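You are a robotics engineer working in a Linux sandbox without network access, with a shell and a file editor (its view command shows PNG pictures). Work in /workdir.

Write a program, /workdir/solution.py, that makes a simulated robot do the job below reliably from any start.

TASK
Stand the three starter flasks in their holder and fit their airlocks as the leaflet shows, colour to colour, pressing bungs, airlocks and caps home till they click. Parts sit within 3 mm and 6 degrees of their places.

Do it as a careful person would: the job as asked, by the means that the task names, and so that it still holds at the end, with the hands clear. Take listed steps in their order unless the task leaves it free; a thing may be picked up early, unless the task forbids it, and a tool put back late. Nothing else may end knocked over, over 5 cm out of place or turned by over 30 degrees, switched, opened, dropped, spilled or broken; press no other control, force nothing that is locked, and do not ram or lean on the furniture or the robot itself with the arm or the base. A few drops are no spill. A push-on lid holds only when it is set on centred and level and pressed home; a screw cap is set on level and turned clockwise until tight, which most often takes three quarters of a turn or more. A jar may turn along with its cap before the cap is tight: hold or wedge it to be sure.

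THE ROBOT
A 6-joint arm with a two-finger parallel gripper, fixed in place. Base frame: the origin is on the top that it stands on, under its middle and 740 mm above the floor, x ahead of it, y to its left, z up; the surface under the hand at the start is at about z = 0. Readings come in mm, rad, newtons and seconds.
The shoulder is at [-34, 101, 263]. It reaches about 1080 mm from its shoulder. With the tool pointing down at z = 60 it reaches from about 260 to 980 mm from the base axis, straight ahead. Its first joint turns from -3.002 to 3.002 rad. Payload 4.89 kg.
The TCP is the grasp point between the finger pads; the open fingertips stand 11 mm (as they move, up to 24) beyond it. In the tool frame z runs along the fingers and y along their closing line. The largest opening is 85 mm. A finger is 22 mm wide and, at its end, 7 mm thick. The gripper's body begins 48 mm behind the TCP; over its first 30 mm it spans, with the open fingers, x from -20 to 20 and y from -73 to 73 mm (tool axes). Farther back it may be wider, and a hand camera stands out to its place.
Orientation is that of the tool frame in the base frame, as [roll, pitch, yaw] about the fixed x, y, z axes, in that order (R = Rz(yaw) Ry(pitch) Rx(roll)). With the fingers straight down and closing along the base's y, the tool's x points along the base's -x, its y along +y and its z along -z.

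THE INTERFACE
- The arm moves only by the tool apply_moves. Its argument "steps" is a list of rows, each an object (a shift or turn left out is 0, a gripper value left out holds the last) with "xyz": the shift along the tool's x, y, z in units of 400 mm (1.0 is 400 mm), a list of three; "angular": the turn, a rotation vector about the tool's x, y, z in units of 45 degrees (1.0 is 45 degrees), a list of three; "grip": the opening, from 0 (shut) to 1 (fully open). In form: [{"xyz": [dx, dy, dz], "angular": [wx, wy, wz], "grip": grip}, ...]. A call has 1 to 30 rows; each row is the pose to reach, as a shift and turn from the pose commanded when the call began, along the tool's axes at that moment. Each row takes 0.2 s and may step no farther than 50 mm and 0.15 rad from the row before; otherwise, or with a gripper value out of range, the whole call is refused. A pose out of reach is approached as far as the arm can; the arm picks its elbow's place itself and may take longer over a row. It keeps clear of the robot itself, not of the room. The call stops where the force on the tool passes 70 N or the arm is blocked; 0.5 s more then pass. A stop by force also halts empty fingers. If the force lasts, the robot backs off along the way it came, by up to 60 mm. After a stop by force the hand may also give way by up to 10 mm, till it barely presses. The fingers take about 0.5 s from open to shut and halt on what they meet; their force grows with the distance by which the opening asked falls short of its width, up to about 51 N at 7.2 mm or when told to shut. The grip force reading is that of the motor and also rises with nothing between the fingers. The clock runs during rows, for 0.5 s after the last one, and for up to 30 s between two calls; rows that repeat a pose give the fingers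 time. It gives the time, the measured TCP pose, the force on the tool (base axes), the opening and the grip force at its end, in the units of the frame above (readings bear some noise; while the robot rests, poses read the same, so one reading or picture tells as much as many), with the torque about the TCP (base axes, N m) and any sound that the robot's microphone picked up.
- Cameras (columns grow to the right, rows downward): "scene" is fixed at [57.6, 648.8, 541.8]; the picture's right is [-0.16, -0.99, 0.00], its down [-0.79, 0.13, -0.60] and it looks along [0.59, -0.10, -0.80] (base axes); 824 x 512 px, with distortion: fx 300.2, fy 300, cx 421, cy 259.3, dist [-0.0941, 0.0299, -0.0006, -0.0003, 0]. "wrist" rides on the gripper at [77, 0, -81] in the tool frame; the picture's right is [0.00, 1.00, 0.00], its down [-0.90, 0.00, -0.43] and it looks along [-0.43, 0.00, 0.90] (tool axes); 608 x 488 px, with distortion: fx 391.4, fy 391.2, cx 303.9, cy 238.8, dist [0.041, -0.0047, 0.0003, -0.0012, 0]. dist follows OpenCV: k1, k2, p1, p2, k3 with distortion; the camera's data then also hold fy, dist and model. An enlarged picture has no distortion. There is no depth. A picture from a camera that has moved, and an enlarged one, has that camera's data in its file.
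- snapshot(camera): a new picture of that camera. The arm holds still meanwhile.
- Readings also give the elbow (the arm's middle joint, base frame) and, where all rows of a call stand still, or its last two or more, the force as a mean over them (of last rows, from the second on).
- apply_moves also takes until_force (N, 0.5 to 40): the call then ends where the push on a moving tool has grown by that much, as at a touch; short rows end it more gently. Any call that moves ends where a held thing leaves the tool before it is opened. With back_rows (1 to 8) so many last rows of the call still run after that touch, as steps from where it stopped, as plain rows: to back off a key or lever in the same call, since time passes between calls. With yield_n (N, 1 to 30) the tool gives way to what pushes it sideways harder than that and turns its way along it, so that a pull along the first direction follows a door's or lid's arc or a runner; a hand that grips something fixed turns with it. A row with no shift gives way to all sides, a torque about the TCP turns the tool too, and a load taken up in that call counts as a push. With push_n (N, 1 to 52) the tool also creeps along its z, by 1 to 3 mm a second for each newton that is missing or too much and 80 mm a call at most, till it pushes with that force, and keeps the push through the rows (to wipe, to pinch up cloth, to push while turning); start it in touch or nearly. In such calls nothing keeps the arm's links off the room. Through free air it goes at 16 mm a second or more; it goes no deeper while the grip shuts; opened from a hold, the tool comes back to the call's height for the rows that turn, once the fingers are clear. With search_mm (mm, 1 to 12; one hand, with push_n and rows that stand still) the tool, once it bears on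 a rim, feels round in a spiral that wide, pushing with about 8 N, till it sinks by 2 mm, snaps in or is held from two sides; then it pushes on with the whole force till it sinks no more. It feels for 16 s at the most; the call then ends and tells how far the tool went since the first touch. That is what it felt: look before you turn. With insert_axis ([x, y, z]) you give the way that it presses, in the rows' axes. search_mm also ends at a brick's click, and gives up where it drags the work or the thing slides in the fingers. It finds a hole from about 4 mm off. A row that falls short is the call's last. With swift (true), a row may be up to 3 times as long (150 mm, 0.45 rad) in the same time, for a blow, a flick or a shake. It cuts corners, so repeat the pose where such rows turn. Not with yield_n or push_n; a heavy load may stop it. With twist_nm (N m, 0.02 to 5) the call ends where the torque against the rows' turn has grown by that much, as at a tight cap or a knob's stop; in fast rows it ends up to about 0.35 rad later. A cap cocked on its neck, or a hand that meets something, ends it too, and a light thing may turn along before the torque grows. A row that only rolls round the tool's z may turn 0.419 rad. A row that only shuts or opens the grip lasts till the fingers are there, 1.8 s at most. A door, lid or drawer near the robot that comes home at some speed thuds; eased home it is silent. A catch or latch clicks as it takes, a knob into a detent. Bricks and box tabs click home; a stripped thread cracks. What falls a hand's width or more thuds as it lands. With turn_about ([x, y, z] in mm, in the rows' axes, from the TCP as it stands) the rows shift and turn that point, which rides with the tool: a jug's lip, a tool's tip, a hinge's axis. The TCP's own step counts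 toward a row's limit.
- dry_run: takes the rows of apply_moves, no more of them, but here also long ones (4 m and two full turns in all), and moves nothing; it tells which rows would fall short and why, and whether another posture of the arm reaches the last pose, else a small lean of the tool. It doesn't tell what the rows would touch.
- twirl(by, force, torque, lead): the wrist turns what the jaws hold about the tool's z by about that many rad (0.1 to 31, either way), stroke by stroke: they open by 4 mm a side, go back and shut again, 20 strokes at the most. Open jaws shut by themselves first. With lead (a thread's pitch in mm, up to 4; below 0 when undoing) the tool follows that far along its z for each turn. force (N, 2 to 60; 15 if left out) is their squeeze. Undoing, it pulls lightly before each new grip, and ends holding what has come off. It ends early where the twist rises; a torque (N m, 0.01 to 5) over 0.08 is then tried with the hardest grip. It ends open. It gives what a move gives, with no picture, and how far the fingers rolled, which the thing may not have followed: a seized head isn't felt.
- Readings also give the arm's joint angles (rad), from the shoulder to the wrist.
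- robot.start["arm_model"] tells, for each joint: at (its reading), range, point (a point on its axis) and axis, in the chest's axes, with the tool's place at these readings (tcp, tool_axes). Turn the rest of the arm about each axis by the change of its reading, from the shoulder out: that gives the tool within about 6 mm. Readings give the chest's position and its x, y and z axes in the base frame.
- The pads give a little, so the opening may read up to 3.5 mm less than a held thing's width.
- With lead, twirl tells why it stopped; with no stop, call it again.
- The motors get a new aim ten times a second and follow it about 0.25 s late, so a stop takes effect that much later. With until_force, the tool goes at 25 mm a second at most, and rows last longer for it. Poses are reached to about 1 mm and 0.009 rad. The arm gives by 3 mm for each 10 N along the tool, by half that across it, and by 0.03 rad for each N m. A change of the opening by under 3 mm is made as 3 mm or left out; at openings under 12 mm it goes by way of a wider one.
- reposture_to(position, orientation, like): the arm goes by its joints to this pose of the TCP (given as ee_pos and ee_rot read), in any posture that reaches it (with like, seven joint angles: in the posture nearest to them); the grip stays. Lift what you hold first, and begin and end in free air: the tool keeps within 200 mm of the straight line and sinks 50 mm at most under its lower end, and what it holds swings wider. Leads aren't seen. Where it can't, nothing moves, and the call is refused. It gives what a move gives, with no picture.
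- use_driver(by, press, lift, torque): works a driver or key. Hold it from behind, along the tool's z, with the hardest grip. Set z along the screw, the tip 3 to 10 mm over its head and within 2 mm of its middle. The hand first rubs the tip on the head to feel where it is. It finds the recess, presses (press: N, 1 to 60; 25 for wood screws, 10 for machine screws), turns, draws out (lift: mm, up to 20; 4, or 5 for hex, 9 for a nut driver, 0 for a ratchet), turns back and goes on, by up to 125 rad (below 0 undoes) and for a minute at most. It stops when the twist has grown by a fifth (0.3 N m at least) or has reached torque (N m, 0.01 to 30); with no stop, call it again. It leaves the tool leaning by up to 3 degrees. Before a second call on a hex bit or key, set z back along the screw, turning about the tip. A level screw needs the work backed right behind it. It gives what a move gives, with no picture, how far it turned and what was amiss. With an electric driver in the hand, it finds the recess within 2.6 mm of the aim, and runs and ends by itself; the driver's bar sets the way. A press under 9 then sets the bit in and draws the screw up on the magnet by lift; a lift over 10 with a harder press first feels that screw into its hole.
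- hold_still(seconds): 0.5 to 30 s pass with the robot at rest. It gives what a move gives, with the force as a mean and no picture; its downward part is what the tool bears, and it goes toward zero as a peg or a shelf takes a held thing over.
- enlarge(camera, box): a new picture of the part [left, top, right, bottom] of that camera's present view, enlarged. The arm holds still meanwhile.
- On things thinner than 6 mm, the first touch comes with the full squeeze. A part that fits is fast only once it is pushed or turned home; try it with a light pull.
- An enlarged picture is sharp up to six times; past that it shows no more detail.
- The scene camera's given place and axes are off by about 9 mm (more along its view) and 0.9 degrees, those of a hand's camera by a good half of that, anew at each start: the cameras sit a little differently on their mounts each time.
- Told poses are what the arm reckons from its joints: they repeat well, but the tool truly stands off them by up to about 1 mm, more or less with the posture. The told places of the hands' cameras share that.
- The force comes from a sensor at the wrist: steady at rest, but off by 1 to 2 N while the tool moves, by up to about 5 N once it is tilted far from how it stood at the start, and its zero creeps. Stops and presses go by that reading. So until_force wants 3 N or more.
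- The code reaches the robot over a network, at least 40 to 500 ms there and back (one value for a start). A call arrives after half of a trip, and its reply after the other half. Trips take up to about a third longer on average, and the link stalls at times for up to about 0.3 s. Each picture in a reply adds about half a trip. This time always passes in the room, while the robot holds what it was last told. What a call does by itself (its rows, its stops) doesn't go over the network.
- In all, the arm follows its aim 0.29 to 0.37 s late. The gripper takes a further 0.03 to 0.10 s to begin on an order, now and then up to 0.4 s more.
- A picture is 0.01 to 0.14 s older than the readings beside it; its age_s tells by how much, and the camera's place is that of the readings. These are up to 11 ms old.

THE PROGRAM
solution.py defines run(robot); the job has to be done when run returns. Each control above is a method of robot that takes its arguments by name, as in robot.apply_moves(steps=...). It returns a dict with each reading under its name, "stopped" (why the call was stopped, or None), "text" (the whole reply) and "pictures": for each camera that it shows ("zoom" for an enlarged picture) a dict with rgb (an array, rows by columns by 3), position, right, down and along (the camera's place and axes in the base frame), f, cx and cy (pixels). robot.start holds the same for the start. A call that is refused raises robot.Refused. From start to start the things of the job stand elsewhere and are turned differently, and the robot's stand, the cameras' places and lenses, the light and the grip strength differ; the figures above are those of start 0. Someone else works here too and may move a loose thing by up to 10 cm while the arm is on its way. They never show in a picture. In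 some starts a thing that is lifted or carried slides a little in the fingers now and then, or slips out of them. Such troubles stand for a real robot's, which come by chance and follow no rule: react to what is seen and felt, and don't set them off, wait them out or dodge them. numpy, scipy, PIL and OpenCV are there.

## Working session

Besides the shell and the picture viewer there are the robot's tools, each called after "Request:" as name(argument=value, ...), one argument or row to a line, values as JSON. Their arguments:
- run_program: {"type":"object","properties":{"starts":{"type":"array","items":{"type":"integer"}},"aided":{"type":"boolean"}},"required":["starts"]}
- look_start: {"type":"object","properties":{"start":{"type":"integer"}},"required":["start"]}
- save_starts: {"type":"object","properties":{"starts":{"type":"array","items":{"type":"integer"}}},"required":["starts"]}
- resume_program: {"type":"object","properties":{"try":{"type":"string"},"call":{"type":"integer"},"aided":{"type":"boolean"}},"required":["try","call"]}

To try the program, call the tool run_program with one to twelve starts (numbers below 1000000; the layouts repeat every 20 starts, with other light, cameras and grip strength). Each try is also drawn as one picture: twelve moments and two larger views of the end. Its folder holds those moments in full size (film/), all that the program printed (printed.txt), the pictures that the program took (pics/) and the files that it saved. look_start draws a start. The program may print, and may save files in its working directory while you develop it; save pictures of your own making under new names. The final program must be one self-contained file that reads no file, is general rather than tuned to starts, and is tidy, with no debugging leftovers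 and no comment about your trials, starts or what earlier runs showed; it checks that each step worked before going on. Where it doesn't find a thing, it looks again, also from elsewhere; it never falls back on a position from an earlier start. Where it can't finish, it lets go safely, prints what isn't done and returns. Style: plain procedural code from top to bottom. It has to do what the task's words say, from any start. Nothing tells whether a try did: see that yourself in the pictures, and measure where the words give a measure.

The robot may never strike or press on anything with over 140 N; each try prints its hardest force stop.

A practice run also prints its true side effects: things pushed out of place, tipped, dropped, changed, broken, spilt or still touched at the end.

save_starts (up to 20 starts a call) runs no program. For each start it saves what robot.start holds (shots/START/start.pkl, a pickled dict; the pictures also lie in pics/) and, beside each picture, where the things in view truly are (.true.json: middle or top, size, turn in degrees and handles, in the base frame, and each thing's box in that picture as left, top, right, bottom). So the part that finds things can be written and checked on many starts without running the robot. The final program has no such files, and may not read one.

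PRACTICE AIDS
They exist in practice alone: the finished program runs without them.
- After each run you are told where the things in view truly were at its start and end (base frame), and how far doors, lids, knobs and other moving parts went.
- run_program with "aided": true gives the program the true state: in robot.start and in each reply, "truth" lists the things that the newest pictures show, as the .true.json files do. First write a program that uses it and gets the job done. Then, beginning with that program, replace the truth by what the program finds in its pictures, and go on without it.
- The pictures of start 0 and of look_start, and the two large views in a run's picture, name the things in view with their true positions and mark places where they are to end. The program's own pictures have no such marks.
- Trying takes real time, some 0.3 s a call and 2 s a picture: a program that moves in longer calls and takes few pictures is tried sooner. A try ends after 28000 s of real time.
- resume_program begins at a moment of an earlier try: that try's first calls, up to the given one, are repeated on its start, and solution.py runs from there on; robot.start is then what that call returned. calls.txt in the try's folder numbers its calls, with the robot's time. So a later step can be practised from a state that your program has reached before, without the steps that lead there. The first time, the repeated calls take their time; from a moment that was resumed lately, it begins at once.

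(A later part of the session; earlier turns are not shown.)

```bash
cd /workdir; ls; wc -l dev/*.py; cat build.sh; ls runs | tail -5
```

```text
build.sh
dev
pics
runs
shots
solution.py
start0
tmp
    79 dev/base0.py
   105 dev/dev.py
    20 dev/e1.py
    44 dev/e2.py
    19 dev/e3.py
   307 dev/p1_geometry.py
   203 dev/p2_motion.py
   539 dev/p3_vision.py
   193 dev/p4_plan.py
   530 dev/p5_job.py
    38 dev/survey0.py
    34 dev/x_exp.py
    36 dev/x_shapes.py
     3 dev/x_survey.py
  2150 total
#!/bin/bash
# build.sh            -> final program
# build.sh V [RESUME] [EXTRA] -> with development hooks
cd /workdir
cat dev/p1_geometry.py dev/p2_motion.py dev/p3_vision.py dev/p4_plan.py dev/p5_job.py > solution.py
if [ -n "$1" ]; then
  echo -e "\nVERBOSE = $1\nRESUME = '$2'" >> solution.py
  cat dev/dev.py >> solution.py
  if [ -n "$3" ]; then cat $3 >> solution.py; fi
fi
python -c "import ast;ast.parse(open('solution.py').read())"
073_start1017
073_start1018
073_start1019
073_start1021
073_start1023
```

```bash
cd /workdir; cat dev/p5_job.py
```

```text
# ---------------------------------------------------------------- looking about

# Places on the bench, in the holder's axes, whose views together cover it.
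BENCH_VIEWS = ((-240, -130), (30, -140), (300, -130), (300, 210), (30, 130), (-240, 210))
SEEN = 0.3  # the least likeness of a part that is where it is thought to be


def view(target, distance, earlier=(), along=None):
    """A list with a picture of a place, taken from another side than the earlier ones; empty if there is no way."""
    sides = [unit(camera(pic)[0] - target) for pic in earlier]
    for nearness in (1, 0.8):
        try:
            travel(*viewpoint(target, nearness * distance, sides, along))
        except Trouble:
            continue
        return [take_picture()]
    return []


def view_bench(earlier=()):
    places = [to_world(S.holder, (x, y, 0)) for x, y in BENCH_VIEWS]
    pics = []
    while places:
        nearest = int(np.argmin([np.linalg.norm(place - S.p) for place in places]))
        pics += view(places.pop(nearest), 480, earlier)
    return pics


def locate_holder():
    """Find the holder from afar, with either camera and from ever higher up, and then from close by."""
    for attempt in range(6):
        name = ("scene", "wrist")[attempt % 2]
        slide(np.r_[S.p[:2], max(S.p[2], 360 + 20 * attempt)], step=ROW_MM)
        far = classify(prepare(S.robot.snapshot(camera=name)["pictures"][name], name == "wrist"), S.cast)
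        fit, S.holder = find_holder([far])
        if fit > 0.1:
            adjust([far], [on_table(S.holder)], (4, 3, 2))
            close = view(S.holder["o"], 480)
            fit, S.holder = find_holder(close or [far], cell=5.0)
            if fit > 0.25:
                adjust(close or [far], [on_table(S.holder, 20)], (14, 8, 4) if close else (4, 3, 2))
                return close
    raise Trouble("the holder was not found")


def calibrate_camera(pics):
    """Find how the camera sits on the hand from views of the holder; begin anew from other guesses while few edges fit."""
    first, fits = dict(S.holder), []
    for attempt in range(10):
        S.mount = S.random.normal(size=6) * MOUNT_DOUBT * (attempt > 0)
        S.holder.update(first)
        fitting = adjust(pics, [on_table(S.holder)], (22, 14, 8, 6, 3, 2), calibrate=True)[0]
        fits.append((fitting, S.mount, dict(S.holder)))
        if fitting > 180 * len(pics):
            break
    _, S.mount, S.holder = max(fits, key=lambda fit: fit[0])
    S.mount_slack = 2.0


def survey():
    """Find the holder, the parts and the fixtures, and how the camera sits on the hand."""
    close = locate_holder()
    S.doubt = 15.0
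    wide = view_bench()
    for _ in range(2):
        close += view(S.holder["o"], 340, close)
    pics = wide + close
    if len(pics) < 2:
        raise Trouble("the arm could not look over the bench")
    table = top_view(pics, [chroma(pic) for pic in pics], to_world(S.holder, grid_of((-380, -300), (400, 180), 0, 10.0)))
    S.cast = np.median(table.reshape(-1, 2), 0) - TABLE_CHROMA
    for pic in pics:
        classify(pic, S.cast)
    calibrate_camera(pics)
    find_fixtures(pics)
    S.parts = [dict(new_thing(kind, colour, S.holder["o"], np.eye(3)), state="lost", failures=0, moves=0)
               for kind in ("flask", "bung", "cap", "airlock", "bell") for colour in COLOURS]
    found = [part for part in S.parts if find_part(pics, part)]
    adjust(pics, [on_table(S.holder)] + [at_rest(part) for part in found], (4, 3, 2), calibrate=True)
    if len(found) < len(S.parts):
        pics += view_bench(wide)
        for part in S.parts:
            if part["state"] == "lost":
                find_part(pics, part)
    S.keep_out, S.doubt = BENCH_GEAR, 0.0


def look_along(part):
    """See which way round a bell or a cap is, from one of its ends."""
    if part["kind"] in ("bell", "cap"):
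        for pic in view(middle_of(part), 280, along=axis_of(part)):
            adjust([pic], [at_rest(part)], (10, 5, 3, 2))
            tell_ends(pic, part)


def search(part, fallen=True):
    """Look for a part round the place where it was, on its seat if it was over that, and then all over the bench."""
    last, part["state"] = middle_of(part), "lost"
    pics = []
    for distance in (400, 340, 440):
        pics += view(last * (1, 1, 0), distance, pics)
        if len(pics) > 1 and find_part(pics, part, last, fallen):
            break
    else:
        over_seat = np.linalg.norm(to_local(seat_of(part), last)[:2]) < 50
        if not (over_seat and find_on_seat(part) or find_part(view_bench(pics) + pics, part, None, True)):
            raise Trouble("it was not found")
    look_along(part)


def shows_bell(pics, seat):
    """Whether the white top of a bell shows inside an airlock; it stands out most in blue light."""
    light = [[sample(pic["rgb"], project(pic, to_world(seat, circle(r, length_of(seat), 24)))[None])[..., 2] for pic in pics]
             for r in (7.5, 15)]
    return np.median(light[0]) > 1.19 * np.median(light[1])


def find_on_seat(part):
    """See whether a part has dropped onto its own seat."""
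    if part["kind"] == "flask" or part_named(STEPS[STEPS.index(part["kind"]) - 1], part["colour"])["state"] != "fitted":
        return False
    seat = seat_of(part)
    pics = view(on_axis(seat, length_of(seat)), 240)
    if part["kind"] == "bell":
        part.update(seat, state="fitted" if pics and shows_bell(pics, seat) else "lost")
    elif pics:
        pics += view(middle_of(seat), 240, pics)
        part.update(seat, o=on_axis(seat, ENTRY[part["kind"]] / 2), state="seated")
        adjust(pics, [freedom([part], part["o"], seat["R"], (1, 1, 6), (0.05, 0.05, 0))], (16, 8, 4, 2))
        if weigh(*likeness(pics, part)) < SEEN:
            part["state"] = "lost"
    return part["state"] != "lost"


def look_again(part, sightings=1):
    """See in a new picture whether a loose part is still where it was seen, and else find it anew.

    The more often it was seen there, the less likeness it takes to believe that."""
    pics, before = [take_picture()], dict(part)

    def has_stayed():
        return all(np.linalg.norm(on_axis(part, h) - on_axis(before, h)) < 5 for h in (0, length_of(part)))

    adjust(pics, [at_rest(part)], (12, 6, 3, 2))
    if weigh(*likeness(pics, part)) < SEEN - 0.12 * sightings * has_stayed():
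        part.update(before)
        fallen = part["kind"] != "airlock" and not is_upright(part)
        if fallen or not find_part(pics, part, middle_of(part)):
            search(part, fallen)
            return False
    if has_stayed():
        tell_ends(pics[0], part)
    return has_stayed()


def measure_column(pics, colour, lean=0.003):
    parts = column(colour)
    adjust(pics, [freedom(parts, parts[0]["o"], np.eye(3), (0.7, 0.7, 0.2), (lean, lean, 0))], (8, 4, 2, 2))


def look_at_load(part, goal):
    """Measure in one picture how the held part sits in the fingers and where the things stand that it goes into.

    That it has slid down or swung between the fingers is believed only where this fits the picture clearly better."""
    pics, start, grip = [take_picture()], dict(part), on_axis(part, S.grasp["height"])
    swung = 0.95 if S.grasp["tries"] > 1 else 0.77
    fits = []
    for drop, swing, belief in ((0, 0, 1), (5, 0, 0.92), (10, 0, 0.92), (2, 0.14, swung), (2, -0.14, swung)):
        pivot, twist, shift = grip - drop * UP, turn(swing * S.R[:, 1]), 3 if drop else 1.5
        part.update(o=pivot + twist @ (start["o"] - grip), R=twist @ start["R"])
        group = freedom([part], pivot, S.R, (shift, 0.5, shift), (0.005, 0.06 if swing else 0.005, 0.005))
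        fits.append((belief * (adjust(pics, [group], (12, 6, 3, 2))[0] + 20), dict(part)))
    part.update(max(fits, key=lambda fit: fit[0])[1])
    S.grasp.update(o=(part["o"] - S.p) @ S.R, R=S.R.T @ part["R"])
    if goal["state"] == "fitted" and part["kind"] != "flask":
        measure_column(pics, part["colour"])


# ---------------------------------------------------------------- handling

GIVE = np.array([0.2, 0.2, 0.4])  # mm for each N, along the tool's axes
ENTRY = {"flask": 16.0, "bung": 20.0, "airlock": 28.0, "bell": 60.0, "cap": 9.0}  # how far a part goes into or over its seat
PLAY = {"bung": 2.0, "airlock": 1.1, "cap": 0.9}  # how far off its seat a part still finds its way
PRESS = 62.0  # the hardest push for a click


def fills_hand(grasp):
    return max(grasp["width"] - 12, 4) < S.width < grasp["width"] + 5


def check_hold():
    if not fills_hand(S.grasp):
        raise Trouble("it slipped from the fingers")


def back_off():
    """Leave the close quarters that the hand has gone into."""
    way, S.way_out = S.way_out, None
    if way is not None:
        slide(S.aim_p + way, step=17)


def pick_up(part, goals):
    """Take a part in a grasp that suits one of the goals; gives that goal."""
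    for sightings in range(1, 7):
        plan = plan_move(part, goals)
        if plan is None:
            raise Trouble("there is no room to take it")
        grasp, pick, goal = plan
        p, R = hand_pose(part, grasp, pick["spin"])
        S.opening = pick["opening"]
        travel(p + pick["away"], R)
        if look_again(part, sightings):
            break
    else:
        raise Trouble("it is not where it was seen")
    p, R = hand_pose(part, grasp, pick["spin"])
    steer(p + 0.5 * pick["away"], R, step=18)
    S.way_out = pick["away"]
    if not steer(p, R, until_force=8):
        raise Trouble("the fingers met something")
    set_opening(0)
    if not fills_hand(grasp):
        set_opening(pick["opening"])
        raise Trouble("the fingers did not take it")
    S.grasp = dict(grasp, o=grasp["o"] + (p - S.p) @ S.R * (1, 0, 1), tries=0, origin=dict(part))
    S.held, S.way_out, part["state"] = part, HOVER * pick["out"], "held"
    back_off()
    check_hold()
    return goal


def bring(pose, *heights, **options):
    """Take the held part straight to one height over a pose after the other, with the least turn of the hand."""
    R = align(axis_of(S.held), axis_of(pose)) @ S.R
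    out = axis_of(pose) if pose["state"] == "fitted" else UP
    poses = [(S.aim_p, S.aim_R)]
    for height in heights:
        p = pose["o"] + height * out - R @ S.grasp["o"]
        poses += straight(*poses[-1], p + S.aim_p - S.p, R @ S.R.T @ S.aim_R, 20)
    return send(poses[1:], **options)


def carry(part, goal):
    """Bring the held part over its goal, true to it by sight; gives the pose at which to let go, and the way off."""
    S.grasp["tries"] += 1
    for _ in range(4 if goal["state"] == "fitted" else 1):
        pose = release_pose(S.grasp, seat_of(part) if goal["state"] == "fitted" else goal)
        place = plan_reach(part, pose, S.grasp)
        if place is None:
            raise Trouble("there is no room to put it down")
        p, R = hand_pose(pose, S.grasp, place["spin"])
        travel(p + HOVER * place["out"], R)
        check_hold()
        before = part["o"]
        look_at_load(part, goal)
        if np.linalg.norm(part["o"] - before) < 5:
            break
    S.way_out = HOVER * place["out"]
    return release_pose(S.grasp, seat_of(part) if goal["state"] == "fitted" else goal), place


def height_over(pose):
    return (S.held["o"] - pose["o"]) @ axis_of(pose)


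def press(axis, rest):
    """Press along an axis, harder step by step and with no force across it, till it clicks."""
    for force in np.linspace(0, PRESS, 9)[1:]:
        if S.clicked or not slide(S.aim_p + S.R @ (GIVE * ((S.force - rest - force * axis) @ S.R))):
            break


def feel_in(part, seat):
    """Lower the held part into its seat. Where it meets the rim, try the likeliest spot that is left."""
    entry, play = ENTRY[part["kind"]], PLAY[part["kind"]]
    grid = grid_of((-8, -4), (8.1, 4.1), 0, 1 / 3).reshape(-1, 3)
    chances = np.exp(-np.linalg.norm(grid / (1.5, 0.8, 1), axis=1))  # the fingers hold it truest along their closing line
    nearby = np.exp(-(np.linalg.norm(grid[:, None] - grid, axis=-1) / play) ** 4)
    spots = seat["o"] + grid[:, :2] @ [np.cross(S.R[:, 1], axis_of(seat)), S.R[:, 1]]
    for _ in range(12):
        spot = dict(seat, o=spots[np.argmax(nearby @ chances)])
        bring(spot, height_over(seat) + 1.5, height_over(seat) + 1, -6, until_force=5)
        check_hold()
        if S.clicked or height_over(seat) < entry - 4:
            return
        if height_over(seat) > entry + 6:
            break
        chances *= 1 - 0.9 * nearby[np.linalg.norm(spots - part["o"], axis=1).argmin()]
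    raise Trouble("it did not go in")


def settle(seat):
    """A flask has sixteen flats and sinks deepest at one turn for each: set it down at several turns to find that.

    Where it has to lean, its foot is swung to the pocket's wall on the low side as it goes down."""
    axis, pivot, p, R = axis_of(seat), S.held["o"], S.aim_p, S.aim_R
    swing = turn(0.35 * np.cross(axis, UP))

    def height_at(spin, deepest):
        twist = turn(spin * axis)
        turned, lifted = pivot + twist @ (p - pivot), S.aim_p + (p - S.aim_p) @ axis * axis
        send([(lifted, S.aim_R)] * 2 + straight(lifted, S.aim_R, turned, twist @ R, 20)
             + [(turned - depth * axis, twist @ R) for depth in (0, 7, 12)]
             + [(turned - depth * axis, swing @ twist @ R) for depth in (13, 15, 18, deepest, deepest)])
        check_hold()
        return height_over(seat)

    spins, heights = np.array([-3, -1, 1, 3]) * np.pi / 64, []
    for spin in spins:
        heights.append(height_at(spin, 19))
        if axis[2] > 0.999 and len(heights) > 1 and max(heights[-2:]) < min(heights[-2:] + [1]) + 0.4:
            return  # twice it came down equally far: it stands on the pocket's floor
    if height_at(np.angle(-np.array(heights) @ np.exp(16j * spins)) / 16, 21) > min(heights) + 0.5:
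        height_at(spins[np.argmin(heights)], 21)


def lower():
    """Lower the held part plumb till it touches."""
    slide(S.aim_p - (to_world(S.held, skin(S.held))[:, 2].min() + 8) * UP, step=17, until_force=4)


def let_go(place):
    """Open the fingers and draw back."""
    S.held["state"] = "loose"
    S.held = S.grasp = None
    set_opening(place["opening"])
    S.way_out = place["away"]
    back_off()


def check_column(part):
    """See that a part stands where it belongs, on a flask that stands in its pocket."""
    kind, part["state"] = part["kind"], "fitted"
    pics, expected = [take_picture()], middle_of(part)
    measure_column(pics, part["colour"], {"flask": 0.008, "bung": 0.02}.get(kind, 0.003))
    if kind == "flask" and np.linalg.norm(middle_of(part) - expected) > min(3 + part["failures"], 6):
        part["state"] = "loose"
        raise Trouble("it does not stand well in its pocket")
    if not (shows_bell(pics, part) if kind == "bell" else colour_shown(pics[0], part) > 0.2):
        part["state"] = "loose"
        raise Trouble("it is not to be seen in its place")


def fit(part):
    """Take a part to its seat, press it home and check it."""
    kind = part["kind"]
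    if S.held is None:
        pick_up(part, [seat_of(part)])
    seat, place = carry(part, seat_of(part))
    bring(seat_of(part), ENTRY[kind] + 5)
    rest, S.clicked = S.force, False
    if kind == "bell":
        for pose, heights in ((seat_of(part), (ENTRY[kind] + 4, 40)), (seat, [1]), (seat, [0])):
            if not bring(pose, *heights, until_force=4):
                break
    elif kind == "flask":
        if not bring(seat, ENTRY[kind] + 4, ENTRY[kind] - 5, until_force=8):
            raise Trouble("it did not go in")
        bring(seat, ENTRY[kind])
        settle(seat)
    else:
        feel_in(part, seat)
        press(axis_of(seat), rest)
    if kind != "bell":
        slide(S.p)  # ease off without dragging it aside
    check_hold()
    if kind == "bell" and height_over(seat) > 4:
        raise Trouble("it did not go in")
    let_go(place)
    part.update(seat_of(part), state="seated")
    if kind in ("flask", "bell") or S.clicked:
        check_column(part)


def press_down(part):
    """Press a part that rests on its seat home with the fingertips."""
    seat = seat_of(part)
    pushes = grasps_for(part, [(HOLDS[part["kind"]][0][0], length_of(part), 0, (0, 12, 24, 36, 48), 0)])
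    ways = [(push, way) for push in pushes if (way := plan_reach(part, seat, push))]
    if not ways:
        raise Trouble("there is no room to press it")
    push, way = min(ways, key=lambda pair: pair[0]["cost"] + pair[1]["cost"])
    p, R = hand_pose(seat, push, way["spin"])
    S.opening = 25.0
    travel(p + HOVER * axis_of(seat), R)
    rest, S.clicked, S.way_out = S.force, False, way["away"]
    steer(p - 5 * axis_of(seat), R, until_force=5)
    press(axis_of(seat), rest)
    slide(S.p + 6 * axis_of(seat))
    back_off()
    if not S.clicked:
        raise Trouble("it did not click")
    part.update(seat)
    check_column(part)


def move_aside(part):
    """Put a part down on a free spot of the table, or else back where it was taken from."""
    spots = free_spots(part)
    if S.held is None:
        spots = [pick_up(part, spots)]
    ways = [(spot, dict(spot, o=spot["o"] + lift * UP)) for lift in (0, 10) for spot in spots + [S.grasp["origin"]]]
    spot, over = next((way for way in ways if plan_reach(part, way[1], S.grasp)), ways[0])
    _, place = carry(part, over)
    if angle_between(axis_of(part), axis_of(spot)) < 0.15:  # the hand has no room to follow a wider swing
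        bring(spot, 26)
    lower()
    check_hold()
    let_go(place)
    part.update(spot, failures=part["failures"], moves=part["moves"] + 1)
    look_again(part)
    look_along(part)


def make_room(part):
    """Move a part aside if that is easy, and else the nearest loose one that can be taken."""
    part["failures"] += 1
    gaps = [(distance_to(part, to_world(other, skin(other))).min(), other) for other in S.parts
            if other["state"] == "loose" and other is not part and other["moves"] < 2]
    neighbours = [(other, np.inf) for gap, other in sorted(gaps, key=lambda pair: pair[0]) if gap < 70]
    for other, most in [(part, 140)] + neighbours + [(part, np.inf)]:
        if plan_move(other, free_spots(other), most) is not None:
            return move_aside(other)
    raise Trouble("there is no room to take it")


def recover(part):
    """After a step has failed, get the hand clear; a part that it doesn't hold has to be looked for anew."""
    if S.held is not None and not fills_hand(S.grasp):
        part, S.held, S.grasp = S.held, None, None
        S.way_out = 40 * UP
    back_off()
    if S.held is None and part["state"] not in ("seated", "fitted"):
        part["state"] = "lost"


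# ---------------------------------------------------------------- the job

TRIES = 10
FAULTS = (Trouble, ValueError, cv2.error)  # a measurement can also fail for want of anything to measure


def begin(robot):
    S.robot, S.held, S.grasp, S.way_out, S.clicked, S.opening = robot, None, None, None, False, 85.0
    S.fixtures, S.parts, S.faces = [], [], {}
    S.keep_out, S.doubt = BENCH_GEAR + UNSEEN, 35.0  # the doubt about where the wall is
    S.mount, S.mount_slack, S.cast = np.zeros(6), 7.0, np.zeros(2)
    S.random = np.random.default_rng(0)
    note(robot.start)
    S.aim_p, S.aim_R = S.p, S.R
    wrist = robot.start["pictures"]["wrist"]
    S.camera_place = (np.array(wrist["position"]) - S.p) @ S.R
    S.camera_axes = turn(turn_vector(np.array([wrist["right"], wrist["down"], wrist["along"]]) @ S.R))


def given_up(part):
    """Whether this part, or one that goes under it, has failed too often."""
    return any(other["colour"] == part["colour"] and other["state"] != "fitted" and other["failures"] >= TRIES
               and STEPS.index(other["kind"]) <= STEPS.index(part["kind"]) for other in S.parts)


def next_part():
    """The part to fit next: of the first step that isn't done, the one whose seat is farthest off."""
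    for kind in STEPS:
        waiting = [part for part in S.parts if part["kind"] == kind and part["state"] != "fitted" and not given_up(part)]
        if waiting:
            return max(waiting, key=lambda part: (part["state"] in ("held", "seated"), np.linalg.norm(seat_of(part)["o"][:2])))
    return None


def work():
    """Fit one part after the other, and deal with whatever comes between."""
    for _ in range(100):
        part = next_part()
        if part is None and S.held is None or S.held is not None and S.held["failures"] > TRIES + 2:
            return
        lost = [other for other in S.parts if other["state"] == "lost" and not given_up(other)]
        blocking = [other for other in S.parts if other["state"] == "loose" and other["failures"] < TRIES
                    and is_in_the_way(other)]
        if S.held is not None:
            again = S.held is part and not blocking and S.grasp["tries"] < 3 and S.grasp["firm"]
            part, action = S.held, fit if again else move_aside
        elif lost:
            part, action = lost[0], search
        elif part["state"] == "seated":
            action = press_down
        elif blocking:
            part, action = blocking[0], make_room
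        else:
            plan = plan_move(part, [seat_of(part)], np.inf if part["failures"] else 200)
            action = make_room if plan is None or part["failures"] % 5 == 4 else fit
        try:
            action(part)
        except FAULTS as trouble:
            print(f"{name_of(part)}: {trouble}")
            part["failures"] += 1
            recover(part)


def finish():
    """Set down whatever is still held, take the hand clear and look the work over."""
    if S.held is not None:
        lower()
        let_go({"opening": 70, "away": -STAND_OFF * S.R[:, 2]})
    pics = view(on_axis(S.holder, 150), 430)
    if not pics:
        slide(S.aim_p + 100 * UP)
    for colour in COLOURS:
        if pics and column(colour):
            measure_column(pics, colour)
            top = max(column(colour), key=lambda part: part["o"][2])
            if colour_shown(pics[0], top) < 0.2:
                top["state"] = "lost"


def run(robot):
    begin(robot)
    try:
        survey()
        work()
    except FAULTS as trouble:
        print(f"Stopped: {trouble}.")
    if S.parts:
        finish()
    left = [f"{colour} {kind}" for kind in STEPS for colour in COLOURS
            if not S.parts or part_named(kind, colour)["state"] != "fitted"]
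    print("Not done: " + ", ".join(left) if left else "All three flasks stand in the holder with their airlocks fitted.")
```

```bash
cd /workdir; cat dev/p4_plan.py; cat tmp/t97.py; python tmp/t97.py '06[1-8]' '07[03]'
```

```text
# ---------------------------------------------------------------- planning

STEPS = ("flask", "bung", "airlock", "bell", "cap")
SEATS = {"flask": 0.0, "bung": 120.0, "airlock": 124.0, "bell": 158.0, "cap": 209.0}  # over the flask's bottom
# Ways to hold a part: (its width there, the lowest height that the fingertips reach, how far they reach past its axis,
# the hand's leans from that axis in degrees, a drawback).
HOLDS = {
    "flask": [(35, 113, 14, (0, 15, 30, 45), 0)],
    "bung": [(38, 22, 0, (0, 12, 24, 36), 0), (38, 22, 5, (50, 65, 80), 20)],
    "airlock": [(33.5, 52, 9, (45, 60, 75, 90), 0), (33.5, 66, 9, (45, 60, 75, 90), 8), (33.5, 38, 9, (60, 75, 90), 8),
                (33.5, 76, 0, (0, 20), 0), (33.5, 44, 9, (105, 120, 135), 20), (33.5, 58, 4, (60, 75, 90, 105, 120), 25)],
    "bell": [(21.5, 33, 0, (0,), 0), (21.5, 33, 0, (12, 24, 36), 12), (21.5, 31, 3.5, (50, 65), 30)],
    "cap": [(41, 1.5, 0, (0, 12, 24, 36), 0), (41, 1.5, 5, (50, 65), 20)],
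}
# Further ways, only to draw a part out of a corner or to turn it over.
MAKESHIFT_HOLDS = {
    "flask": [(35, 113, 7, (45, 53, 60), 10), (35, 101, 9, (75, 90, 105, 120), 30), (59, 60, 9, (75, 90, 105), 70)],
    "bung": [(29, 6, 5, (90, 105, 120, 135), 30)],
    "airlock": [(33.5, 82, 9, (60, 75, 90, 105), 45), (33.5, 82, 4, (60, 75, 90, 105), 55), (8.5, 2, 5, (75, 90, 105), 60)],
    "bell": [(21.5, 22, 3.5, (50, 65), 10), (21.5, 12, 5, (75, 90, 105, 120, 135), 30)],
    "cap": [(41, -15, 7, (120, 135), 30)],
}
# The flasks are a tight fit. In the middle pocket one comes to rest leaning: (shift, turn) in the holder's axes.
POCKET_FIT = {"red": ((-0.4, -0.3, 0), (0, 0, 0)), "yellow": ((-1.8, -1.7, 2.8), (-0.058, 0.061, 0)),
              "blue": ((0, 0, 0), (0, 0, 0))}
STAND_OFF, HOVER = 70.0, 46.0


def part_named(kind, colour):
    return next(part for part in S.parts if (part["kind"], part["colour"]) == (kind, colour))


def column(colour):
    return [thing for thing in known_things() if thing["colour"] == colour and thing["state"] == "fitted"]


def seat_of(part):
    """The part as it is to end: in or on its flask once that stands, and else where that flask is to stand."""
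    base = part_named("flask", part["colour"])
    if base["state"] != "fitted":
        shift, twist = POCKET_FIT[part["colour"]]
        base = {"o": to_world(S.holder, np.add(shift, (pocket_x(part["colour"]), 0, POCKET_FLOOR))),
                "R": S.holder["R"] @ turn(twist)}
    return dict(part, o=on_axis(base, SEATS[part["kind"]]), R=base["R"], state="fitted", drawback=0)


def release_pose(grasp, goal):
    """Where a part is let go. The fingers don't fit into an airlock, so a bell is let go from the rim's height:
    plumb over its seat, and a little uphill of that where the airlock leans."""
    if goal["kind"] == "bell" and goal["state"] == "fitted":
        rim = SEATS["airlock"] + CONES["airlock"][-1][2] - SEATS["bell"]
        return dict(goal, o=goal["o"] + (rim + 2 - grasp["lowest"]) * unit(UP - 0.3 * axis_of(goal)))
    return goal


def grasps_for(part, holds):
    """The part's pose in the tool's axes, for each way to hold it."""
    grasps = []
    for hold in holds:
        width, lowest, past, leans, drawback = hold
        for lean in np.radians(np.union1d(leans, np.negative(leans))):
            R = turn([0, np.pi + lean, 0])
            x = 6 * np.sign(lean) * (past < 7)
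            height = lowest + past * abs(np.cos(lean)) + (11 - abs(x)) * abs(np.sin(lean))
            grip = np.array([x, 0, fingertip(width) - past])
            cost = drawback + (0 if part["kind"] == "airlock" else 15 * abs(lean))
            grasps.append(dict(part, o=grip - height * R[:, 2], R=R, lowest=lowest, height=height, width=width, cost=cost,
                               firm=hold in HOLDS[part["kind"]]))
    return sorted(grasps, key=lambda grasp: grasp["cost"])


def end_grasps(part):
    """The same for taking a short part that lies on its side by its two ends."""
    length = length_of(part)
    return [dict(part, o=np.array([x, side * length / 2, fingertip(length) - 7]), R=turn([side * np.pi / 2, 0, 0]),
                 lowest=0, height=length / 2, width=length, cost=70, firm=False)
            for x in (0, -6, 6) for side in (-1, 1) if length < 60 and abs(axis_of(part)[2]) < 0.5]


def hand_pose(pose, grasp, spins=0.0):
    """The tool's pose that brings a grasped part to a pose, turned about its own axis by each of the spins."""
    R = pose["R"] @ turn(np.multiply.outer(spins, UP)) @ grasp["R"].T
    return pose["o"] - R @ grasp["o"], R


def crowding(p, R, opening, held, touching, least):
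    """For rows of tool poses: a cost that grows near things and near the joints' limits; infinite if too near."""
    q = joints_for(p, R)
    cost, valid = np.full(len(q), np.inf), in_range(q)
    if valid.any():
        q = q[valid]
        fingers, rest = clearance(q, opening, held, touching)
        cramp = np.maximum(0.25 - np.minimum(q - JOINT_LOW, JOINT_HIGH - q), 0).sum(1)
        cost[valid] = (np.interp(fingers - least, (-2, 0, 6), (70, 18, 0), left=np.inf)
                       + np.interp(rest, (3, 7, 28), (70, 21, 0), left=np.inf)
                       + np.interp(elbow_room(q), (0, 14), (40, 0), left=np.inf) + 60 * cramp)
    return cost


def way_up(pose):
    """The way in which a part is lifted from a pose: along its axis or plumb, and away from the robot's plate."""
    out = axis_of(pose) if pose["state"] == "fitted" or is_upright(pose) else UP
    points = to_world(pose, skin(pose))
    gaps = (points - np.clip(points, *PLATE)) * (1, 1, 0)
    if pose["state"] == "loose" and gaps.any() and np.linalg.norm(gaps, axis=1).min() < 22:
        return unit(out + unit(gaps.mean(0)))
    return out


def plan_reach(part, pose, grasp):
    """The best way for the hand to be at a part's pose: free to come or go empty, and free to go or come loaded."""
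    fitted = pose["state"] == "fitted"
    touching = [part] + (column(part["colour"]) if fitted else [])
    supports = touching + [S.holder] + S.fixtures
    out, width, spins = way_up(pose), grasp["width"], np.arange(48) * np.pi / 24
    p, R = hand_pose(pose, grasp, spins)
    cost = 8 * angle_between(R[..., 2], -UP) + crowding(p, R, width, None, touching, 2)
    if fitted and part["kind"] == "flask":  # it will be turned either way in its pocket
        cost = np.max([np.roll(cost, k) for k in range(-2, 3)], 0)
    least, i = -2, cost.argmin()
    if pose is part and np.isfinite(cost[i]):  # it may stay as close to things as it is now
        least = min(least, clearance(joints_for(p[i:i + 1], R[i:i + 1]), width, grasp, supports)[0][0] - 2)
    for height in (HOVER, HOVER / 2, 8):
        live = np.isfinite(cost)
        if not live.any():
            return None
        cost[live] += crowding(p[live] + height * out, R[live], width, grasp, supports, least) / 3
    live = np.isfinite(cost)
    p, R, spins, cost = p[live], R[live], spins[live], cost[live]
    best = None
    for spare, rise, drawback in ((18, 0, 0), (18, 1, 4), (9, 0, 14), (9, 1, 18), (5.5, 0, 45)):
        if len(p) and (best is None or best["cost"] > cost.min() + drawback):
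            away = STAND_OFF * unit(rise * UP - R[..., 2])
            total = cost + drawback + np.max([crowding(p + share * away, R, width + spare, None, touching, 2)
                                              for share in (0, 0.15, 0.35, 0.6, 1)], 0)
            detours = np.linalg.norm((joints_for(p, R) - joints_for(S.aim_p, S.aim_R)) * JOINT_LEVER, axis=1)
            i = np.argmin(total + detours / 250)
            if total[i] < (np.inf if best is None else best["cost"]):
                best = {"cost": total[i], "spin": spins[i], "away": away[i], "out": out, "opening": width + spare}
    return best


def plan_move(part, goals, least=np.inf):
    """The best (grasp, way to pick the part up, goal) for taking it to one of the goals, or None if none costs less."""
    best = None
    makeshift = goals[0]["state"] == "loose" and (part["kind"] in ("flask", "airlock") or not is_upright(part))
    holds = HOLDS[part["kind"]] + MAKESHIFT_HOLDS[part["kind"]] * makeshift
    for grasp in grasps_for(part, holds) + end_grasps(part) * makeshift:
        pick = plan_reach(part, part, grasp) if grasp["cost"] < least else None
        for goal in goals:
            cost = np.inf if pick is None else grasp["cost"] + pick["cost"] + goal["drawback"]
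            place = plan_reach(part, release_pose(grasp, goal), grasp) if cost < least else None
            if place is not None and cost + place["cost"] < least:
                best, least = (grasp, pick, goal), cost + place["cost"]
    return best


def free_spots(part):
    """Poses on the bare table at which a part is easy to take and out of the way."""
    grid = to_world(S.holder, grid_of((-400, -240), (400, 300), 0, 20.0)).reshape(-1, 3)
    others = [thing for thing in known_things() if thing is not part] + [seat_of(f) for f in S.parts if f["kind"] == "flask"]
    room = np.min([distance_to(thing, grid + z * UP) for thing in others for z in (10, 100)], 0)
    reach = np.linalg.norm(grid[:, :2], axis=1)
    cost = (4 * np.maximum(110 - room, 0) + 2 * np.maximum(abs(reach - 560) - 120, 0)
            + 0.1 * np.linalg.norm(grid - part["o"], axis=1))
    kind, standing, lying = part["kind"], [], []
    for _ in range(3):
        place = grid[cost.argmin()]
        cost[np.linalg.norm(grid - place, axis=1) < 90] = np.inf
        standing.append(dict(part, o=place, R=np.eye(3), state="loose", drawback=0))
        lying.append(dict(part, o=place + LYING[kind][1] * UP + length_of(part) / 2 * unit(place), state="loose", flat=True,
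                          R=align(UP, lying_axis(kind, -unit(place))), drawback=0 if kind == "airlock" else 60 + 60 * part["moves"]))
    return lying if kind == "airlock" else standing + lying * (not is_upright(part))


def is_in_the_way(part):
    """Whether a loose part lies where a flask is to stand, or would be hard to take once the flasks stand there."""
    points = to_world(part, skin(part))
    flasks = [other for other in S.parts if other["kind"] == "flask" and other["state"] != "fitted" and other is not part]
    if not flasks or distance_to(S.holder, points).min() > 45:
        return False
    if any(distance_to(seat_of(flask), points).min() < 8 for flask in flasks):
        return True
    earlier = [other for other in S.parts if STEPS.index(other["kind"]) < STEPS.index(part["kind"])]
    present = [dict(other) for other in earlier]
    for other in earlier:
        other.update(seat_of(other))
    plan = plan_move(part, [seat_of(part)])
    for other, state in zip(earlier, present):
        other.update(state)
    return bool(earlier) and (plan is None or plan[0]["cost"] + plan[1]["cost"] > 45)
exec(open('/workdir/tmp/lib.py').read())
import glob
def true_holder(H):
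    yaw=np.round(yaw_of(H)/(np.pi/2))*np.pi/2; R=turn(yaw*UP); off=R@(-10,7.25,0)
    return dict(H,R=R,o=np.round((H['o']-off)/50)*50+off)
if __name__=='__main__':
  res={k:[] for k in ('red','blue','H','bellred','bellblue','bellyellow')}
  for run in sorted(sum([glob.glob('runs/'+a+'_*') for a in sys.argv[1:]],[])):
    fs=sorted(glob.glob(run+'/log/p*.pkl'))
    if not fs: continue
    raw,st,T=pickle.load(open(fs[-1],'rb')); H=true_holder(st['holder'])
    res['H'].append(np.r_[to_local(H,st['holder']['o'])[:2],np.degrees(turn_vector(st['holder']['R']@H['R'].T))[2]])
    for c in COLOURS:
        P=[np.array(t['centre'],float) for t in T if t['name'].startswith(c) and t['centre'][2]>72]
        if len(P)<4: continue
        if c!='yellow': res[c].append(to_local(H,np.mean(P,0))[:2]-(pocket_x(c),0))
        B=[np.array(t['centre'],float) for t in T if 'white airlock bell' in t['name'] and np.linalg.norm(t['centre']-P[2])<20]
        if B: res['bell'+c].append(((B[0]-(P[2]+(P[3]-P[2])*8/44))@H['R'])[:2])
  for k,v in res.items():
    v=np.array(v); print(k,len(v),v.mean(0),v.std(0),'norms',np.sort(np.linalg.norm(v[:,:2],axis=1))[-14:])
  print(np.array(sorted(res['red'],key=lambda v:-np.linalg.norm(v)))[:12].T)
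red 64 [-0.12 -1.02] [0.93 0.91] norms [2.25 2.36 2.36 2.46 2.46 2.46 2.46 2.46 2.46 2.46 2.46 3.01 3.01 3.01]
blue 66 [0.03 0.07] [0.39 0.66] norms [1.03 1.03 1.03 1.03 1.03 1.03 1.25 1.25 1.25 1.25 1.25 1.75 1.75 2.75]
H 84 [-0.15 -0.18 -0.02] [0.84 0.89 0.12] norms [1.28 1.31 1.33 1.45 1.48 1.57 1.59 1.79 2.42 2.43 2.53 2.66 4.53 4.53]
bellred 64 [-0.05 -0.08] [0.99 0.83] norms [1.41 1.41 1.41 1.41 2.   2.   2.   2.   2.24 2.24 2.24 2.24 3.   3.16]
bellblue 66 [ 0.21 -0.06] [0.86 0.97] norms [1.41 1.41 1.41 1.41 2.   2.   2.   2.24 2.24 2.24 2.24 2.24 2.24 3.  ]
bellyellow 67 [0.44 0.37] [1.19 1.13] norms [2.48 2.48 2.5  2.54 2.54 2.54 2.68 2.85 2.95 3.01 3.17 3.38 3.73 3.82]
[[-2.    2.   -2.    1.    1.   -1.    1.   -1.   -1.   -1.    1.    2.  ]
 [-2.25 -2.25 -2.25 -2.25 -2.25 -2.25 -2.25 -2.25 -2.25 -2.25 -2.25 -1.25]]
```

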